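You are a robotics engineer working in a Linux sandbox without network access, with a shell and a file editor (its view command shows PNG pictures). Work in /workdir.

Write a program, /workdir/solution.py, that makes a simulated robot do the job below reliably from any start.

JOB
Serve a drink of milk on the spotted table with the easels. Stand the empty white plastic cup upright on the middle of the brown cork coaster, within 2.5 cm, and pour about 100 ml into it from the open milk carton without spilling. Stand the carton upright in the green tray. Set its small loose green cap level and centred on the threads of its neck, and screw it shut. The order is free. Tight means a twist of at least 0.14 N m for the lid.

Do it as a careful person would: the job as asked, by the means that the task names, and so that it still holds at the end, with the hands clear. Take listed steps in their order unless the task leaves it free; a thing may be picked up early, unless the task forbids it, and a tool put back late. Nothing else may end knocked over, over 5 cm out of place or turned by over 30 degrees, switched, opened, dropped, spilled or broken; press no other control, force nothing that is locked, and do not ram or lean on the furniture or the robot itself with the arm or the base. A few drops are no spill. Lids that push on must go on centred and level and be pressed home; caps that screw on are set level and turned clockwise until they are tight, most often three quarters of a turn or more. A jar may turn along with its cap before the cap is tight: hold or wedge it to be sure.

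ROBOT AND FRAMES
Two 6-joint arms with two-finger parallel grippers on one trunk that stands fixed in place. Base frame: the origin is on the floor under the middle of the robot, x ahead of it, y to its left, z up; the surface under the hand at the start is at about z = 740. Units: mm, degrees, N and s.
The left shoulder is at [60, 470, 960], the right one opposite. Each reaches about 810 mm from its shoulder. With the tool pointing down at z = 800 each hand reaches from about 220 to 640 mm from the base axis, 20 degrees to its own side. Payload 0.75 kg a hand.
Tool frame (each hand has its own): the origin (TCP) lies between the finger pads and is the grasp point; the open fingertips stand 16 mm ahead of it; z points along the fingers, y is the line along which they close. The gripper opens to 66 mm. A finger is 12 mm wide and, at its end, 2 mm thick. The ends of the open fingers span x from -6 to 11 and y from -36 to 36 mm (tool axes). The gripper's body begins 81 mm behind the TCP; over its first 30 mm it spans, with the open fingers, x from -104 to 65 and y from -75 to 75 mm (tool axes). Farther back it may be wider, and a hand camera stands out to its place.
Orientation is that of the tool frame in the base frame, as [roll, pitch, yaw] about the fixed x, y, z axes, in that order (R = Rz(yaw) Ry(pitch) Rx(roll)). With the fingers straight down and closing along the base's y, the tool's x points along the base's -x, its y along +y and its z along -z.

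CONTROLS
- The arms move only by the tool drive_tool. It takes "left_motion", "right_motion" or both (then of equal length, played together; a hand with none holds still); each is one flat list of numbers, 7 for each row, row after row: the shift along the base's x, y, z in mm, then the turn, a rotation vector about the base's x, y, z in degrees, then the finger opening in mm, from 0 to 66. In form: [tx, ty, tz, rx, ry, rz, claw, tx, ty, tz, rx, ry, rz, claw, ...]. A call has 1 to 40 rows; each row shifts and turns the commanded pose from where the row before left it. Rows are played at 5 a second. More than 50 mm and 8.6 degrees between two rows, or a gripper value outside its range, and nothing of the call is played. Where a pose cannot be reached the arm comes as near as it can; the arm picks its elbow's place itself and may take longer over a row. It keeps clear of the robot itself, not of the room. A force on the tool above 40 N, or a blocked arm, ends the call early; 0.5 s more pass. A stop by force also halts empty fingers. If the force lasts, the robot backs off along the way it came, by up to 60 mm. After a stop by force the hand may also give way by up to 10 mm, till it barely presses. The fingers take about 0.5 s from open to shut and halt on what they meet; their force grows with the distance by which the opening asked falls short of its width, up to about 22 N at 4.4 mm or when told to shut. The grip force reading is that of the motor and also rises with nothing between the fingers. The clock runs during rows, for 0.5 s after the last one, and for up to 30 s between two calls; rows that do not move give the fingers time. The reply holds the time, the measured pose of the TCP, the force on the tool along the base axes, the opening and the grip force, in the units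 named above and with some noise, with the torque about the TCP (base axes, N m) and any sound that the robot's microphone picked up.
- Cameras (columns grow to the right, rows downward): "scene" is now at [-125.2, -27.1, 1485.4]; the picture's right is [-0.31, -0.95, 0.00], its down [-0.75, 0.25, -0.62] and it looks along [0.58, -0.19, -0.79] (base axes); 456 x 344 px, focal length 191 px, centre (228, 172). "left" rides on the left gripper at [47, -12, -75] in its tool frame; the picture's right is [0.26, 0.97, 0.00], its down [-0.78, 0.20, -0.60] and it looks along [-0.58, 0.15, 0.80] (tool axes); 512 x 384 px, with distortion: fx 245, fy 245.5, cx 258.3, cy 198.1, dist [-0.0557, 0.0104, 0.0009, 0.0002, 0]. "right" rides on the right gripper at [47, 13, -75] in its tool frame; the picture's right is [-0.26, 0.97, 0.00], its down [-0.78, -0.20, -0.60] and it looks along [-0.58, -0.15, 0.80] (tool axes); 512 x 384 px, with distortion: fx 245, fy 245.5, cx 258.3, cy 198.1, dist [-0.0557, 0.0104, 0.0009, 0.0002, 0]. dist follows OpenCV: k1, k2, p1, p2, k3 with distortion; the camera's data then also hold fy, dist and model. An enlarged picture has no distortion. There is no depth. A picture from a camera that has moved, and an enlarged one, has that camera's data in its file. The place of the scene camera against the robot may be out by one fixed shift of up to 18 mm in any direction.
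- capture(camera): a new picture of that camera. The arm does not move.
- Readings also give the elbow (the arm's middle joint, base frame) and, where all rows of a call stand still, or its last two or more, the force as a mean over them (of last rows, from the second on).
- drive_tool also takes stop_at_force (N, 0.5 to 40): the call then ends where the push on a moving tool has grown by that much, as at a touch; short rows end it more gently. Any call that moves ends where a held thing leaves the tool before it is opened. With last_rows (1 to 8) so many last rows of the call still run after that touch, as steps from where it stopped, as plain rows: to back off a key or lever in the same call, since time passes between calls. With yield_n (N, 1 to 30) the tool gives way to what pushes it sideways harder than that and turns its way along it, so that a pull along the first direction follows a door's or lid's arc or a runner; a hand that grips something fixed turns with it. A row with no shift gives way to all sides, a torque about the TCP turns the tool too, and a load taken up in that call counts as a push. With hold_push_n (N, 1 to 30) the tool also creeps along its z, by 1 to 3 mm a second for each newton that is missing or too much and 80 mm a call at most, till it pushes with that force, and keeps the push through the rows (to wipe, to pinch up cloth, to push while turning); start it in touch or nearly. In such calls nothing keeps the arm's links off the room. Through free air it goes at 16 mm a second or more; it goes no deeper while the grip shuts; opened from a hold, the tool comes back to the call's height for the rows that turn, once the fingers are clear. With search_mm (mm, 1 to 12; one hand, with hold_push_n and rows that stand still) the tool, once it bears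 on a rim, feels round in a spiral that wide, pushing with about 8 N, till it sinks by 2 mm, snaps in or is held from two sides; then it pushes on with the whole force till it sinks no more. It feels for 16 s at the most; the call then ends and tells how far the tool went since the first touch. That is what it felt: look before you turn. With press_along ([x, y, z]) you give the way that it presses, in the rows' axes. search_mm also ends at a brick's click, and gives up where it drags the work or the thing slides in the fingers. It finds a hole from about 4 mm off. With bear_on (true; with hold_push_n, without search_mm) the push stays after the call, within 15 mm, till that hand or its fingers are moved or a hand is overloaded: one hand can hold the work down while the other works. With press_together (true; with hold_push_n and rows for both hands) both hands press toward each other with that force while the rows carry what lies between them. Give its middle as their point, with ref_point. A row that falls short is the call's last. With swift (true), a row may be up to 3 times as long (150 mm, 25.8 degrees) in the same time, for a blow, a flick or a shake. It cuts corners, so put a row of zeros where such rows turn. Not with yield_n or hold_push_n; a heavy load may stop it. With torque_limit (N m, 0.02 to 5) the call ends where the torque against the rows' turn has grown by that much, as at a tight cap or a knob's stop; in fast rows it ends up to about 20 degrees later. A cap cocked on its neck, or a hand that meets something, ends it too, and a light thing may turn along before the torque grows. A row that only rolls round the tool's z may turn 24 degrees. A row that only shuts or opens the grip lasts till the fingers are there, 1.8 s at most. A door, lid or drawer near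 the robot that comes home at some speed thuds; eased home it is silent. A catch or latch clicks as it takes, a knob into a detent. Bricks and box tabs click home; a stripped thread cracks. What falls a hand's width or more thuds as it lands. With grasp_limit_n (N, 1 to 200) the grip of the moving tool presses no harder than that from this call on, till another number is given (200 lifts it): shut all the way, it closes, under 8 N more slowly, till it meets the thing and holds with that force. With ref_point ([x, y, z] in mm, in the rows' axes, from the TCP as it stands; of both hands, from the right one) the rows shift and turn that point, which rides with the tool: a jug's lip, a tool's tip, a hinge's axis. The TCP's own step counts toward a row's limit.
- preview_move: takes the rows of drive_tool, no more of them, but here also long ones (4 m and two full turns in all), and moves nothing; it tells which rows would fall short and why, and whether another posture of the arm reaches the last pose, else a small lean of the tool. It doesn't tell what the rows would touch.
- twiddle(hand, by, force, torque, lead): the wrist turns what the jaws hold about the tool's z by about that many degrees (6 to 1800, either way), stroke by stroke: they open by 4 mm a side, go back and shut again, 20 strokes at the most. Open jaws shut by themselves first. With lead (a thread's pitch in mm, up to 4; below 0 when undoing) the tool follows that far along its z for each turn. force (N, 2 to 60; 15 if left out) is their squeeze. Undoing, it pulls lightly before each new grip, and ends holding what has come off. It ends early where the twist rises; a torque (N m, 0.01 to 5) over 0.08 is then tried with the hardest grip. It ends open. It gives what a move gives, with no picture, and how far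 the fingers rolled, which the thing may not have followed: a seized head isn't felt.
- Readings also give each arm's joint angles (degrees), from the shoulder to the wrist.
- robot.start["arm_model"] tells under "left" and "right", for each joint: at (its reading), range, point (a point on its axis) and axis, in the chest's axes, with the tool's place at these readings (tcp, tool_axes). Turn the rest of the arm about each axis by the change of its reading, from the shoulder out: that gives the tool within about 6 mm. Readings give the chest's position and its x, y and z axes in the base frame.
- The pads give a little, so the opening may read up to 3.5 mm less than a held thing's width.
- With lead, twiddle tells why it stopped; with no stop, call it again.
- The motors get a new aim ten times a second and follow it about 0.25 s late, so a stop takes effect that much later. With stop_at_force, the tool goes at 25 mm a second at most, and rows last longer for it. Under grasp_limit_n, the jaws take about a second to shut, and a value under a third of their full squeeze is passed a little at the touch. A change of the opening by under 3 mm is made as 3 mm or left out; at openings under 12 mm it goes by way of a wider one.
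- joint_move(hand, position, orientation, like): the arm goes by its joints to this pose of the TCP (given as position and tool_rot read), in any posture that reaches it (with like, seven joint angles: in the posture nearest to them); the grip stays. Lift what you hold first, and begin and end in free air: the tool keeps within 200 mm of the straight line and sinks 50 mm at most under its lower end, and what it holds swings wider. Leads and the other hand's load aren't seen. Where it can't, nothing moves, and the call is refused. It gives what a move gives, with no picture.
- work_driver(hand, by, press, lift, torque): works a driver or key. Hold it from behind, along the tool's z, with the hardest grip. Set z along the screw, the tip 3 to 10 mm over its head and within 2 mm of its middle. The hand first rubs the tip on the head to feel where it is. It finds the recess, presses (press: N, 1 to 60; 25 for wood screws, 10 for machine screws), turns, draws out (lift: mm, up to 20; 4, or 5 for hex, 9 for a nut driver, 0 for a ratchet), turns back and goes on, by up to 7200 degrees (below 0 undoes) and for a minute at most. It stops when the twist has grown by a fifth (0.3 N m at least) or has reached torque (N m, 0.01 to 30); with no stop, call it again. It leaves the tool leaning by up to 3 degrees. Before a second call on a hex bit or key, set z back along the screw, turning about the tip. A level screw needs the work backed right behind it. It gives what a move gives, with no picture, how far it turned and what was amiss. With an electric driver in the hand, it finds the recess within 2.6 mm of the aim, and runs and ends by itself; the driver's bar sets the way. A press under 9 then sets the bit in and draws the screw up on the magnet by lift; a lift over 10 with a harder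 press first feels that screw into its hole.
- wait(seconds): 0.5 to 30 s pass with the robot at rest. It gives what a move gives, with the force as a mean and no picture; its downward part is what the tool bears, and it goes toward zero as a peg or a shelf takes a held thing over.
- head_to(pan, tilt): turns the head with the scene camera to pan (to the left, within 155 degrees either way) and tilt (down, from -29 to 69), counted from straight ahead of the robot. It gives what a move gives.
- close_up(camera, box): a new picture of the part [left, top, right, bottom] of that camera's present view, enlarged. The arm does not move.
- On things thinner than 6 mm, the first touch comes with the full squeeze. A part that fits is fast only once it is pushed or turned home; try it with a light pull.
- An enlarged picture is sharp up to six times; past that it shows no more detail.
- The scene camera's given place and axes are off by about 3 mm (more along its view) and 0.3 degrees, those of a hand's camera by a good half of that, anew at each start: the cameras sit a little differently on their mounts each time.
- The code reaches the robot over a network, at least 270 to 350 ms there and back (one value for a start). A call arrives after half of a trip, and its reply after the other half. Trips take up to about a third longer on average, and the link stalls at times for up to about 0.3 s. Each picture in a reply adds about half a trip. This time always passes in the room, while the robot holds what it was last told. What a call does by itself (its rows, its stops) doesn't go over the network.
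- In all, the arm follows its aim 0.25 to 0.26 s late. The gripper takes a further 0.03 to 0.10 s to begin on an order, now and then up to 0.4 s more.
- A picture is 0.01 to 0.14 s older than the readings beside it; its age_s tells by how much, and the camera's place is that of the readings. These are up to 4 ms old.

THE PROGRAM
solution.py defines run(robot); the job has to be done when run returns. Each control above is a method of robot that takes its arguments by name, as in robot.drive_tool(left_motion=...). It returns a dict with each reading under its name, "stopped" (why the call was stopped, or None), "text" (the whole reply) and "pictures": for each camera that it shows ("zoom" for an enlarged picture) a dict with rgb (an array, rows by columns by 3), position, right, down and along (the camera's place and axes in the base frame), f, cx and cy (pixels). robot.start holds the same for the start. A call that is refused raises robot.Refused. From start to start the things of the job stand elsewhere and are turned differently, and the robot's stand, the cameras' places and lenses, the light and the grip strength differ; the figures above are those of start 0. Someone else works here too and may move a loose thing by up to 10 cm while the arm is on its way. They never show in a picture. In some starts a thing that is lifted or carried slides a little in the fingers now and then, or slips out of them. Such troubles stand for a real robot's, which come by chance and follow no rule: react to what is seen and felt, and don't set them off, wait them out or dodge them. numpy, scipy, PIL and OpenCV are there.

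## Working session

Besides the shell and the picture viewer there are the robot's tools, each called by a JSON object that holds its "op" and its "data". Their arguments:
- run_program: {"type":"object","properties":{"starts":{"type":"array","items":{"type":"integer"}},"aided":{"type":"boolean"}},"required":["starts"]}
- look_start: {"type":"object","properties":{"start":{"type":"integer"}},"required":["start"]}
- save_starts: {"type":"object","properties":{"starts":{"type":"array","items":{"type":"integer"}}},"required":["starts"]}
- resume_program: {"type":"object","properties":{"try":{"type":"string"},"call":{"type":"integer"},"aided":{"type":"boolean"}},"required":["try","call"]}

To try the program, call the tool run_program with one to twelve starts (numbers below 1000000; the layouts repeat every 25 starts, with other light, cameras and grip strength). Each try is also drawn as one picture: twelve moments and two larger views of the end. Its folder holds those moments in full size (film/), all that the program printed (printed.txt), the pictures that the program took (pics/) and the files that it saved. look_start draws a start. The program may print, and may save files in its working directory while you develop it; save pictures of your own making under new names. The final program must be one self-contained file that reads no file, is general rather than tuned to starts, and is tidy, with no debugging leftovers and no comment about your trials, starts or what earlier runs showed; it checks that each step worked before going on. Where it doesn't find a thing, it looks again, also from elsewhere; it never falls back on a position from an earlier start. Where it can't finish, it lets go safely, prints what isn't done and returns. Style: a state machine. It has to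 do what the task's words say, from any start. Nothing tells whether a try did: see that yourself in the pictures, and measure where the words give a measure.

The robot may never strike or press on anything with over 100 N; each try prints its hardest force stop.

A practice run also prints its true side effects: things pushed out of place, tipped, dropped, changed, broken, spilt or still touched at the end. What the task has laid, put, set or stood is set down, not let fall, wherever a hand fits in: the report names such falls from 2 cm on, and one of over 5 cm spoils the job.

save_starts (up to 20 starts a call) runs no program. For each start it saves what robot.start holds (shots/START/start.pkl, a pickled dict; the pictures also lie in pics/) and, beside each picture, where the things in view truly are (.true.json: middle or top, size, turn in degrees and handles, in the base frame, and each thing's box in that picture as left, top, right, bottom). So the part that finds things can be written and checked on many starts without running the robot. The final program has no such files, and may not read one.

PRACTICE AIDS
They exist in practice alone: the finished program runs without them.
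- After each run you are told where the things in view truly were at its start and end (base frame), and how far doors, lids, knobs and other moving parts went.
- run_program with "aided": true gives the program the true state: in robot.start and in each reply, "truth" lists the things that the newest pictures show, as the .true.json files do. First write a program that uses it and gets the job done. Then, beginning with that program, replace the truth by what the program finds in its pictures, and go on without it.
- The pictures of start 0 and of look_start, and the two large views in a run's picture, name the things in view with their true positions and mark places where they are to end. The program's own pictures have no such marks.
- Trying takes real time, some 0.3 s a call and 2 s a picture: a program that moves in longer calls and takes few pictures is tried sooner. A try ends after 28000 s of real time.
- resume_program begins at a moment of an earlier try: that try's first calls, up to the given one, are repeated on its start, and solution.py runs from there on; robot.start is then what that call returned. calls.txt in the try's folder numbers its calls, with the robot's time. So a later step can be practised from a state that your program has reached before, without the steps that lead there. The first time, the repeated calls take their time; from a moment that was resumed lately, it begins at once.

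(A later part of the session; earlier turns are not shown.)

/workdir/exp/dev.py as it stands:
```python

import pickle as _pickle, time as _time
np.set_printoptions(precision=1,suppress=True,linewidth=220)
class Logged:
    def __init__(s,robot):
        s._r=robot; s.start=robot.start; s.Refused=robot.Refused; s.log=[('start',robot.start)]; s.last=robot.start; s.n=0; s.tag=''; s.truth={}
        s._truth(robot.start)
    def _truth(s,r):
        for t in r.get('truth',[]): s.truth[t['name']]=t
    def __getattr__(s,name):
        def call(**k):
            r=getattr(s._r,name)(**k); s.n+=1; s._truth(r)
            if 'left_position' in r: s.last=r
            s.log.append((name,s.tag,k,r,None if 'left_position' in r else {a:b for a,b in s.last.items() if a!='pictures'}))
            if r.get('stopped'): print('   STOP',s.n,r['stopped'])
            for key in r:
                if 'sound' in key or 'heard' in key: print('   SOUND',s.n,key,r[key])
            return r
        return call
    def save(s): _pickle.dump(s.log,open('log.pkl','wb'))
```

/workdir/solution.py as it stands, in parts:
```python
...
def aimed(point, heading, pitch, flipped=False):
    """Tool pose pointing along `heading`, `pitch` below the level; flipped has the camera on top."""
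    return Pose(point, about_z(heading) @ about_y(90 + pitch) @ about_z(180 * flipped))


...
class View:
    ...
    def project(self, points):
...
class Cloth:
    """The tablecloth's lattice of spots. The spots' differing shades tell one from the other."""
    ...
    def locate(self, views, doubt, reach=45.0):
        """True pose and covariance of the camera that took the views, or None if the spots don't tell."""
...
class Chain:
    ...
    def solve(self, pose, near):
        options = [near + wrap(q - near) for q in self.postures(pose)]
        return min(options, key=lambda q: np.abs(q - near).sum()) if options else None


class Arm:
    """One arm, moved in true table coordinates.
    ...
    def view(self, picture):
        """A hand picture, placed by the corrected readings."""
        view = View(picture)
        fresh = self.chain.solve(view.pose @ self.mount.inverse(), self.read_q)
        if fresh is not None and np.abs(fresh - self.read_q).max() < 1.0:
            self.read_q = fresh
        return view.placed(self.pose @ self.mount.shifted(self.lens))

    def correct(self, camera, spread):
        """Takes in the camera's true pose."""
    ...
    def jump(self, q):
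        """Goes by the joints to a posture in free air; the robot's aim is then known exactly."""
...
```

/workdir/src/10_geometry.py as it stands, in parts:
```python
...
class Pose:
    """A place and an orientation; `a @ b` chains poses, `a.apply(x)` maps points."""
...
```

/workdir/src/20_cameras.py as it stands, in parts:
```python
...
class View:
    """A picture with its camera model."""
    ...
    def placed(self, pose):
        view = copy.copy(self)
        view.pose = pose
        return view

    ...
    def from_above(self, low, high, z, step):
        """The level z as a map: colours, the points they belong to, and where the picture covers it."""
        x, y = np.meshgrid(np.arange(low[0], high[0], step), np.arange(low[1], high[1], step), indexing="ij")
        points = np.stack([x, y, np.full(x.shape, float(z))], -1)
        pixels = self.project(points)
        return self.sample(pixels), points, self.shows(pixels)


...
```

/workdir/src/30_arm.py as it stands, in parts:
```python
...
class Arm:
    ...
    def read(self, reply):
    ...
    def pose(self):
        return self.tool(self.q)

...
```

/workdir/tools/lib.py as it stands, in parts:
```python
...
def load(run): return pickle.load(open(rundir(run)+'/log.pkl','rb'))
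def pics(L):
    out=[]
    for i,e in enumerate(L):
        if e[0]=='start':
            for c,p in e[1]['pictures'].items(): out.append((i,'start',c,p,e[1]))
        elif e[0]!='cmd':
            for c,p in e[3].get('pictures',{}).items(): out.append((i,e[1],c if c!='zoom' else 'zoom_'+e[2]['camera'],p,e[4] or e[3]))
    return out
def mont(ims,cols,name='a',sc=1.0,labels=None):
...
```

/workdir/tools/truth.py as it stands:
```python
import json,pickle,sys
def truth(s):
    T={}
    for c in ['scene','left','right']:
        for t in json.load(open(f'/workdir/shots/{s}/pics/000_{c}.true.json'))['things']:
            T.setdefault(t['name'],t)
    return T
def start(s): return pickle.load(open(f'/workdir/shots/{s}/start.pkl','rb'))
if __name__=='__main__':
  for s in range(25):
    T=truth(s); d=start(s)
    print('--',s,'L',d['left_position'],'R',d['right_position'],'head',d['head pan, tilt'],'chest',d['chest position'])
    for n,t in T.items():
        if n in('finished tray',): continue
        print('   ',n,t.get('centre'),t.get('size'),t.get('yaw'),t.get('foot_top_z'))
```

View /workdir/start0/pics/000_scene.png

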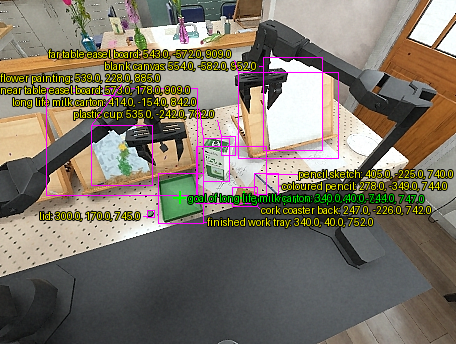

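```bash
cd /workdir && cat > tools/t3.py <<'EOF'
exec(open('/workdir/tools/lib.py').read())
L=load('008')
P=pics(L)
sel=[p for p in P if p[1] in('survey','thing','near')]
print([(p[0],p[1],p[2]) for p in sel])
mont([p[3]['rgb'] for p in sel],4,'a',0.9,[f'{p[0]} {p[1]} {p[2]}' for p in sel])
EOF
python tools/t3.py; python tools/truth.py | grep -E "^--|carton|cup|coaster|lid|tray" | cut -c1-110 | awk '{printf "%s | ", $0} /^--/ {print ""}' | head -5; python - <<'EOF'
import sys; sys.path.insert(0,'/workdir/tools')
from truth import *
for s in range(25):
    T=truth(s)
    def f(n,yaw=False):
        t=T.get(n)
        if not t: return '   -   '
        return '(%4d,%4d%s)'%(t['centre'][0],t['centre'][1],(',%4d'%t['yaw']) if yaw else '')
    print(s,'carton',f('long life milk carton',1),'cup',f('plastic cup'),'coaster',f('cork coaster back',1),'tray',f('finished work tray',1),'lid',f('lid'),'easel',f('near table easel board'),f('far table easel board'))
EOF
```

```text
[(5, 'survey', 'zoom_scene'), (6, 'survey', 'zoom_scene'), (11, 'thing', 'zoom_scene'), (12, 'thing', 'zoom_scene'), (13, 'thing', 'zoom_scene'), (14, 'thing', 'zoom_scene'), (22, 'near', 'zoom_left'), (29, 'near', 'zoom_left'), (35, 'near', 'zoom_left'), (50, 'near', 'zoom_right'), (59, 'near', 'zoom_right'), (71, 'near', 'zoom_right'), (80, 'near', 'zoom_right')]
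-- 0 L [288.5, 27.6, 1047.5] R [356.4, -287.2, 1112.8] head [-18.3, 52.0] chest [0.0, -0.1, 960.0] | 
    plastic cup [535.0, -242.0, 782.0] [71.0, 68.0, 83.0] 17.0 [740.0, 824.0] |     cork coaster back [247.0, -226.0, 742.0] [90.0, 90.0, 4.0] 144.0 [740.0, 744.0] |     long life milk carton [414.0, -154.0, 842.0] [90.0, 61.0, 203.0] 52.0 [740.0, 943.0] |     finished work tray [340.0, 40.0, 752.0] [160.0, 200.0, 25.0] -90.0 [740.0, 765.0] |     lid [300.0, 170.0, 745.0] [27.0, 27.0, 11.0] -180.0 [740.0, 751.0] | -- 1 L [363.3, 208.4, 1049.0] R [315.8, -161.1, 1107.2] head [16.2, 53.4] chest [0.0, -0.1, 960.0] | 
    plastic cup [508.0, -62.0, 782.0] [71.0, 68.0, 83.0] -14.0 [740.0, 824.0] |     cork coaster back [399.0, -140.0, 742.0] [90.0, 90.0, 4.0] -123.0 [740.0, 744.0] |     long life milk carton [326.0, -18.0, 842.0] [90.0, 61.0, 203.0] -125.0 [740.0, 943.0] |     lid [350.0, 270.0, 745.0] [27.0, 27.0, 11.0] -180.0 [740.0, 751.0] |     finished work tray [390.0, 140.0, 752.0] [160.0, 200.0, 25.0] -90.0 [740.0, 765.0] | -- 2 L [332.0, 124.8, 1048.7] R [358.2, -215.7, 1049.3] head [3.2, 64.8] chest [-0.0, -0.1, 960.0] | 
    plastic cup [406.0, -167.0, 782.0] [71.0, 68.0, 83.0] -30.0 [740.0, 824.0] |     cork coaster back [261.0, -182.0, 742.0] [90.0, 90.0, 4.0] 92.0 [740.0, 744.0] |     long life milk carton [323.0, -52.0, 842.0] [90.0, 61.0, 203.0] -14.0 [740.0, 943.0] |     finished work tray [340.0, 90.0, 752.0] [160.0, 200.0, 25.0] -90.0 [740.0, 765.0] |     lid [300.0, 220.0, 745.0] [27.0, 27.0, 11.0] -180.0 [740.0, 751.0] | -- 3 L [284.6, 56.6, 1047.7] R [354.0, -290.4, 1050.1] head [5.7, 43.5] chest [-0.0, -0.2, 959.9] | 
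    plastic cup [519.0, -115.0, 782.0] [71.0, 68.0, 83.0] 115.0 [740.0, 824.0] |     cork coaster back [404.0, -236.0, 742.0] [90.0, 90.0, 4.0] 168.0 [740.0, 744.0] |     long life milk carton [296.0, -140.0, 842.0] [90.0, 61.0, 203.0] -45.0 [740.0, 943.0] |     finished work tray [336.0, 45.0, 752.0] [160.0, 200.0, 25.0] 87.0 [740.0, 765.0] |     lid [350.0, 170.0, 745.0] [27.0, 27.0, 11.0] 180.0 [740.0, 751.0] | -- 4 L [325.5, 139.6, 1048.8] R [280.9, -73.0, 1048.4] head [9.5, 55.4] chest [-0.1, 0.0, 960.1] | 
0 carton ( 414,-154,  52) cup ( 535,-242) coaster ( 247,-226, 144) tray ( 340,  40, -90) lid ( 300, 170) easel ( 573, 178) ( 543,-572)
1 carton ( 326, -18,-125) cup ( 508, -62) coaster ( 399,-140,-123) tray ( 390, 140, -90) lid ( 350, 270) easel ( 623, 278)    -   
2 carton ( 323, -52, -14) cup ( 406,-167) coaster ( 261,-182,  92) tray ( 340,  90, -90) lid ( 300, 220) easel ( 573, 228) ( 543,-522)
3 carton ( 296,-140, -45) cup ( 519,-115) coaster ( 404,-236, 168) tray ( 336,  45,  87) lid ( 350, 170) easel ( 623, 178) ( 593,-572)
4 carton ( 384,  17,  65) cup ( 526,-126) coaster ( 415,-107, -88) tray ( 390, 190, -90) lid ( 350, 320) easel ( 623, 328)    -   
5 carton ( 324,-129,   4) cup ( 478,-186) coaster ( 253,-240, -71) tray ( 290,  40, -90) lid ( 250, 170) easel ( 523, 178) ( 493,-572)
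6 carton ( 272,-140, 117) cup ( 469,-230) coaster ( 360,-270, 180) tray ( 340,  40, -90) lid ( 300, 170) easel ( 573, 178) ( 543,-572)
7 carton ( 301,-107,  36) cup ( 435,-205) coaster ( 316,-247,   7) tray ( 340,  40, -90) lid ( 300, 170) easel ( 573, 178) ( 543,-572)
8 carton ( 431, -77,-134) cup ( 598,-187) coaster ( 377,-200,-166) tray ( 440,  90, -90) lid ( 400, 220) easel    -       -   
9 carton ( 355, -45,-123) cup ( 598,-145) coaster ( 446,-158,   1) tray ( 440, 140, -90) lid ( 400, 270) easel    -       -   
10 carton ( 323, -31, -81) cup ( 537, -93) coaster ( 388,-150,   1) tray ( 340, 140, -90) lid ( 300, 270) easel ( 573, 278) ( 543,-472)
11 carton ( 303,-174,   8) cup ( 542,-144) coaster ( 410,-270, 180) tray ( 390,  40, -90) lid ( 350, 170) easel ( 623, 178) ( 593,-572)
12 carton ( 508,  23, -98) cup ( 596,-101) coaster ( 428, -88,  -8) tray ( 440, 190, -90) lid ( 400, 320) easel ( 673, 328) ( 643,-422)
13 carton ( 487,-122, 107) cup ( 573,-285) coaster ( 316,-196,  25) tray ( 340,  40, -90) lid ( 300, 170) easel ( 573, 178) ( 543,-572)
14 carton ( 246, -93, 107) cup ( 369, -89) coaster ( 310,-220, 180) tray ( 290,  90, -90) lid ( 250, 220) easel ( 523, 228) ( 493,-522)
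15 carton ( 574, -33, 142) cup ( 620,-177) coaster ( 515,-148, 164) tray ( 508, 149,  88) lid ( 450, 270) easel ( 723, 278)    -   
16 carton ( 439,  49,  23) cup ( 560,-124) coaster ( 409, -72,  67) tray ( 440, 190, -90) lid ( 400, 320) easel ( 673, 328)    -   
17 carton ( 405, -24,  11) cup ( 513,-115) coaster ( 352,-135,  42) tray ( 340, 140, -90) lid ( 300, 270) easel ( 573, 278) ( 543,-472)
18 carton ( 435, -70,  18) cup ( 518,-189) coaster ( 297,-186, -34) tray ( 340,  90, -90) lid ( 300, 220) easel ( 573, 228)    -   
19 carton ( 342, -70, 100) cup ( 569,-134) coaster ( 395,-209,  91) tray ( 390,  90, -90) lid ( 350, 220) easel ( 623, 228)    -   
20 carton ( 394,-112, 140) cup ( 511,-161) coaster ( 444,-270,-177) tray ( 340,  40, -90) lid ( 300, 170) easel ( 573, 178)    -   
21 carton ( 310,-151,   9) cup ( 523,-204) coaster ( 299,-258, -88) tray ( 340,  40, -90) lid ( 300, 170) easel ( 573, 178) ( 543,-572)
22 carton ( 266,-157, 117) cup ( 525,-258) coaster ( 419,-217, -13) tray ( 340,  40, -90) lid ( 300, 170) easel ( 573, 178) ( 543,-572)
23 carton ( 515, -13,  12) cup ( 548,-175) coaster ( 354,-143,  96) tray ( 390, 140, -90) lid ( 350, 270) easel ( 623, 278)    -   
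24 carton ( 349, -96, -73) cup ( 469,-243) coaster ( 320,-200, 178) tray ( 290,  90, -90) lid ( 250, 220) easel ( 523, 228) ( 493,-522)
```

View /workdir/view/a.png

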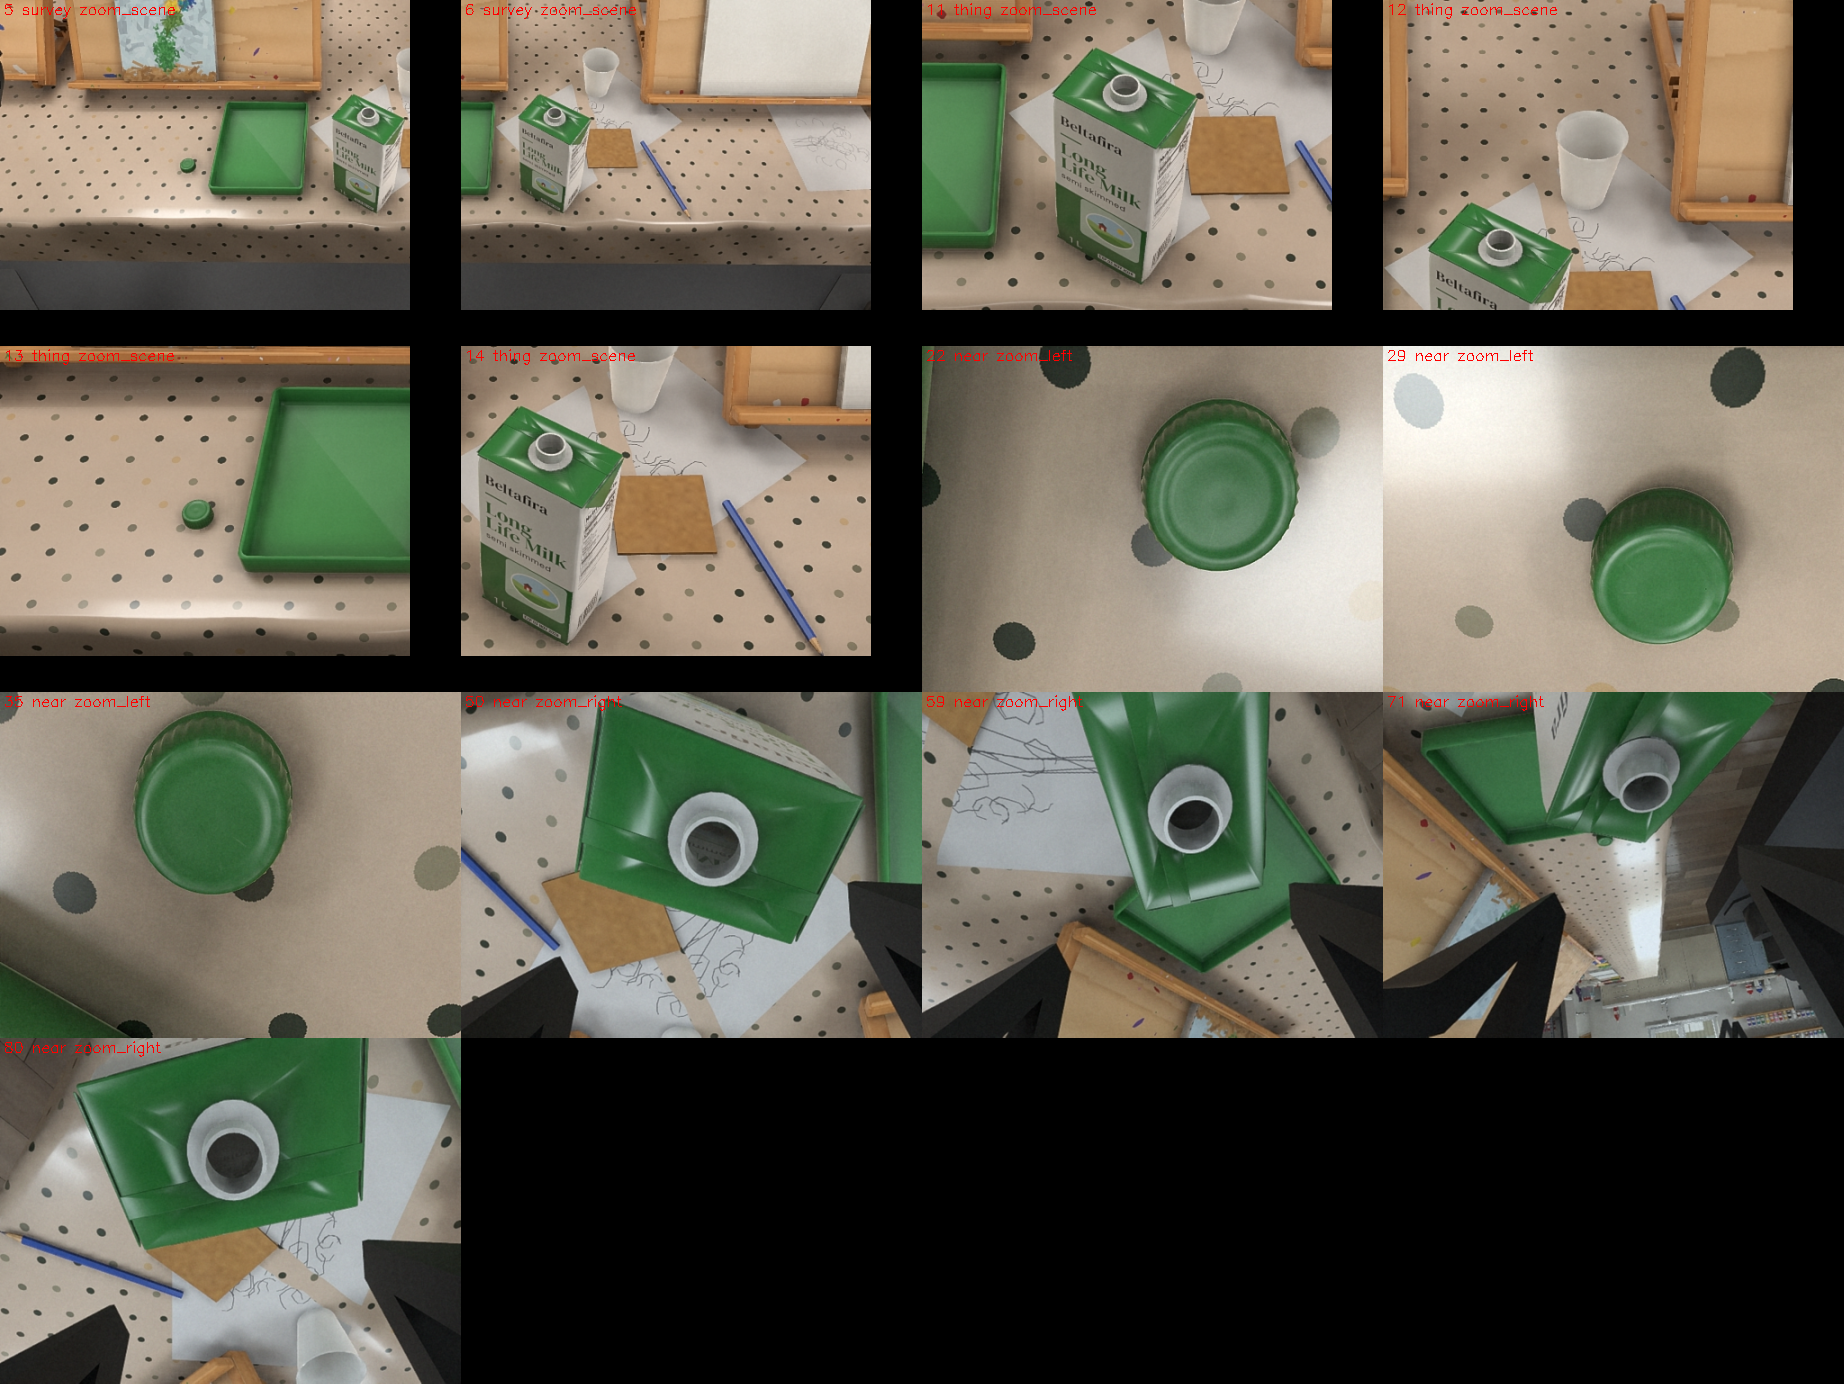

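```bash
cd /workdir && cat > tools/t4.py <<'EOF'
exec(open('/workdir/tools/lib.py').read())
L=load('008')
P={p[0]:p for p in pics(L)}
for i,e in enumerate(L):
    if e[0]=='cmd' and e[1] in('scene','near'): print(i,e[1],e[2],e[3][0])
sc=[e for e in L if e[0]=='cmd' and e[1]=='scene'][0]
V={}
for i in (5,6,11,12,13,14): V[i]=View(P[i][3]).placed(Pose(*sc[3]))
for i in (22,29,35,50,59,71,80): V[i]=View(P[i][3]).placed(Pose(*L[i+1][3]))
T={}
for e in L:
    if e[0] not in('cmd','start'):
        for t in e[3].get('truth',[]): T[t['name']]=t
for n in ('long life milk carton','lid','plastic cup','cork coaster back','finished work tray'): print(T[n])
pickle.dump(({i:(P[i][3],V[i].pose.p,V[i].pose.R) for i in V},T),open('/workdir/tools/v8.pkl','wb'))
ims=[];lab=[]
for z in (928,932,943):
  for i in (11,50,59,71,80):
    c,pts,cov=V[i].from_above((275,-105),(415,35),z,0.4); ims.append(c*cov[...,None]); lab.append(f'{i} z{z}')
    for k in range(0,350,25):
        ims[-1][k,::5]=255; ims[-1][::5,k]=255
mont(ims,5,'a',1.0,lab)
EOF
python tools/t4.py
```

```text
7 scene None [-118.4     0.1  1470.81]
23 near left [351.78 257.51 890.32]
30 near left [389.22 198.34 869.37]
36 near left [367.9  320.56 881.64]
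51 near right [ 300.15  -21.41 1097.79]
60 near right [ 308.95 -100.07 1068.41]
72 near right [ 356.83 -131.7  1028.18]
81 near right [ 310.02   -5.02 1078.67]
{'name': 'long life milk carton', 'centre': [355.0, -45.0, 842.0], 'size': [90.0, 61.0, 203.0], 'yaw': -123.0, 'tilt': 0, 'foot_top_z': [740.0, 943.0]}
{'name': 'lid', 'centre': [400.0, 270.0, 745.0], 'size': [27.0, 27.0, 11.0], 'yaw': -180.0, 'tilt': 0, 'foot_top_z': [740.0, 751.0]}
{'name': 'plastic cup', 'centre': [598.0, -145.0, 782.0], 'size': [71.0, 68.0, 83.0], 'yaw': -171.0, 'tilt': 0, 'foot_top_z': [740.0, 824.0]}
{'name': 'cork coaster back', 'centre': [446.0, -158.0, 742.0], 'size': [90.0, 90.0, 4.0], 'yaw': 1.0, 'tilt': 0, 'foot_top_z': [740.0, 744.0]}
{'name': 'finished work tray', 'centre': [440.0, 140.0, 752.0], 'size': [160.0, 200.0, 25.0], 'yaw': -90.0, 'tilt': 0, 'foot_top_z': [740.0, 765.0]}
```

View /workdir/view/a.png

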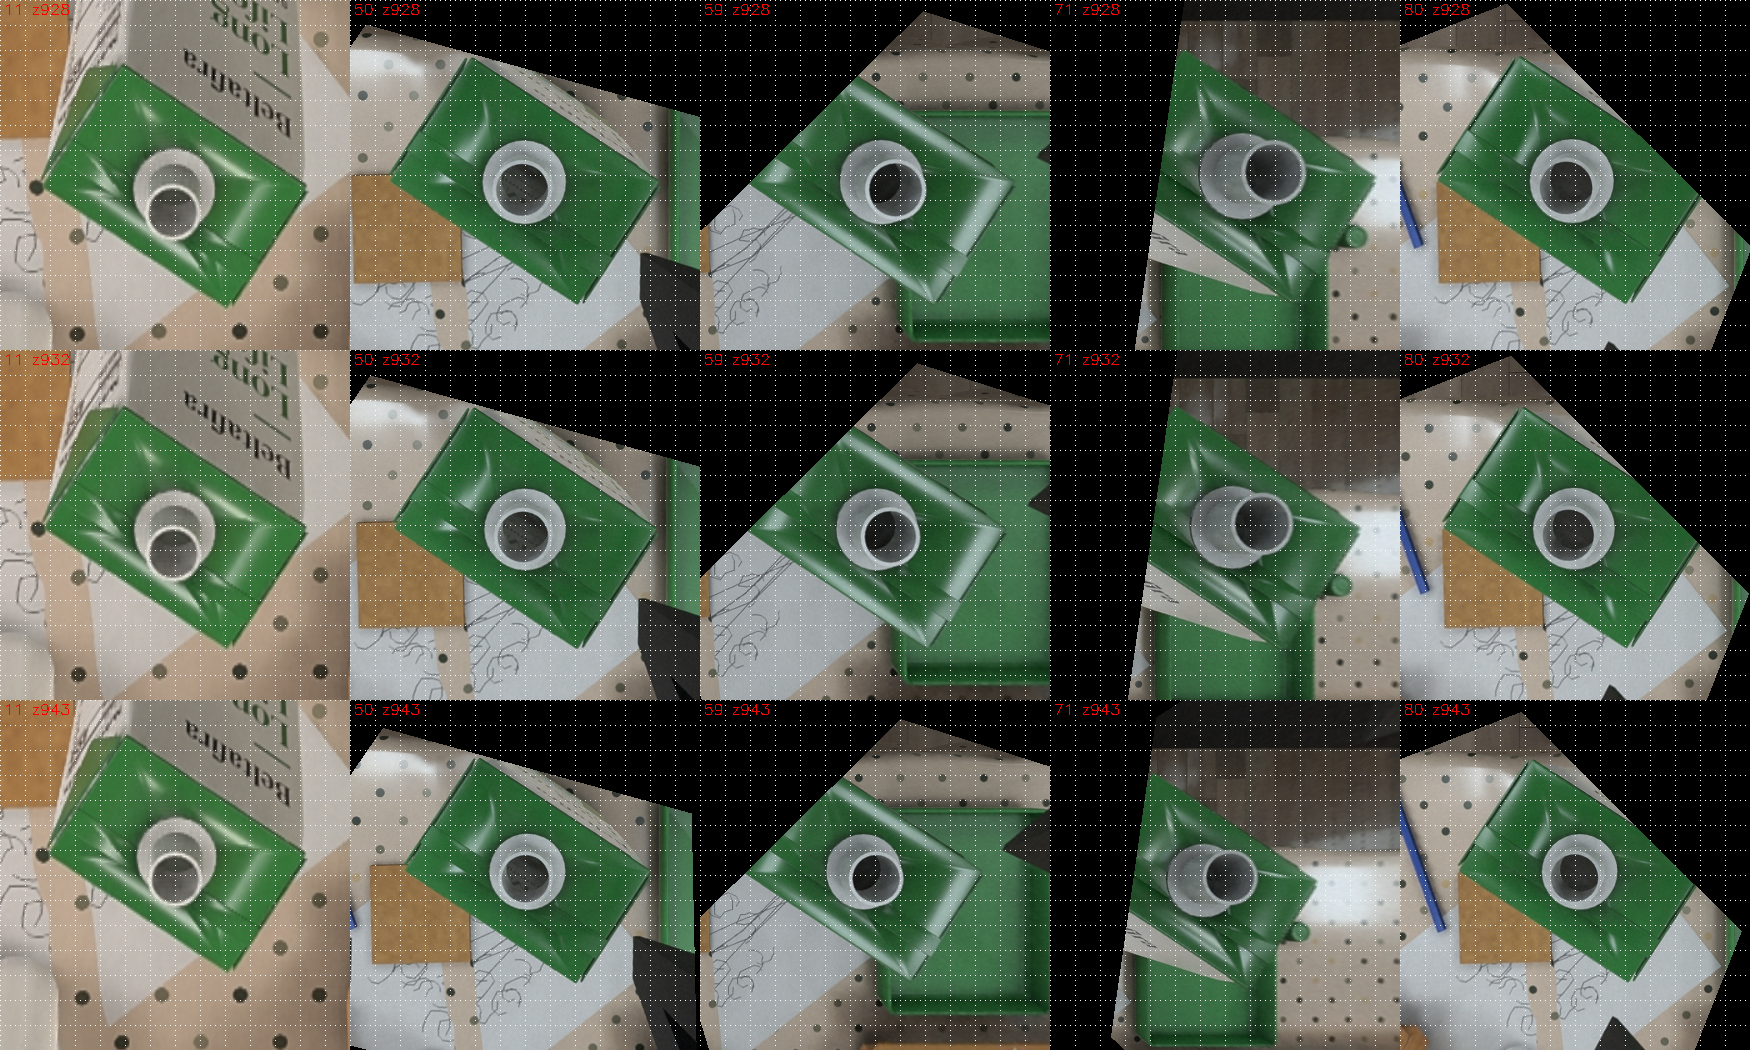

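```bash
cd /workdir && cat > exp/e4.py <<'EOF'
def main(robot):
    L,R=Arm(robot,'left'),Arm(robot,'right'); cloth=Cloth()
    for a,p in ((L,(230,400,1080)),(R,(250,-560,1080))):
        q=a.chain.solve(aimed(p,0,90),a.q); a.jump(q)
    robot.head_to(pan=0,tilt=50); robot.tag='whole'; scene=View(robot.capture(camera='scene')['pictures']['scene'])
    def zoom(X,half):
        u,v=scene.project(X); return View(robot.close_up(camera='scene',box=[int(u-half),int(v-half*.755),int(u+half),int(v+half*.755)])['pictures']['zoom'])
    robot.tag='survey'
    tiles=[zoom((430,y,740),76) for y in (260,-260)]
    pose,_=cloth.locate(tiles,1.); scene=scene.placed(pose); robot.log.append(('cmd','scene',None,(pose.p,pose.R)))
    for a in (L,R):
        robot.tag='cal'; r=robot.capture(camera=a.side); v=a.view(r['pictures'][a.side]); o=cloth.locate([v],6,45)
        if o is None: print('no fix',a.side); continue
        a.correct(*o); print(a.side,a.error)
    T=robot.truth
    for n,dz in (('long life milk carton',88),('plastic cup',0),('lid',0),('cork coaster back',0),('finished work tray',0)):
        robot.tag=n
        if n in T: zoom(np.array(T[n]['centre'])+[0,0,dz],38)
EOF
cat src/[0-8]*.py exp/dev.py exp/e4.py > solution.py
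```

```text
(no output)
```

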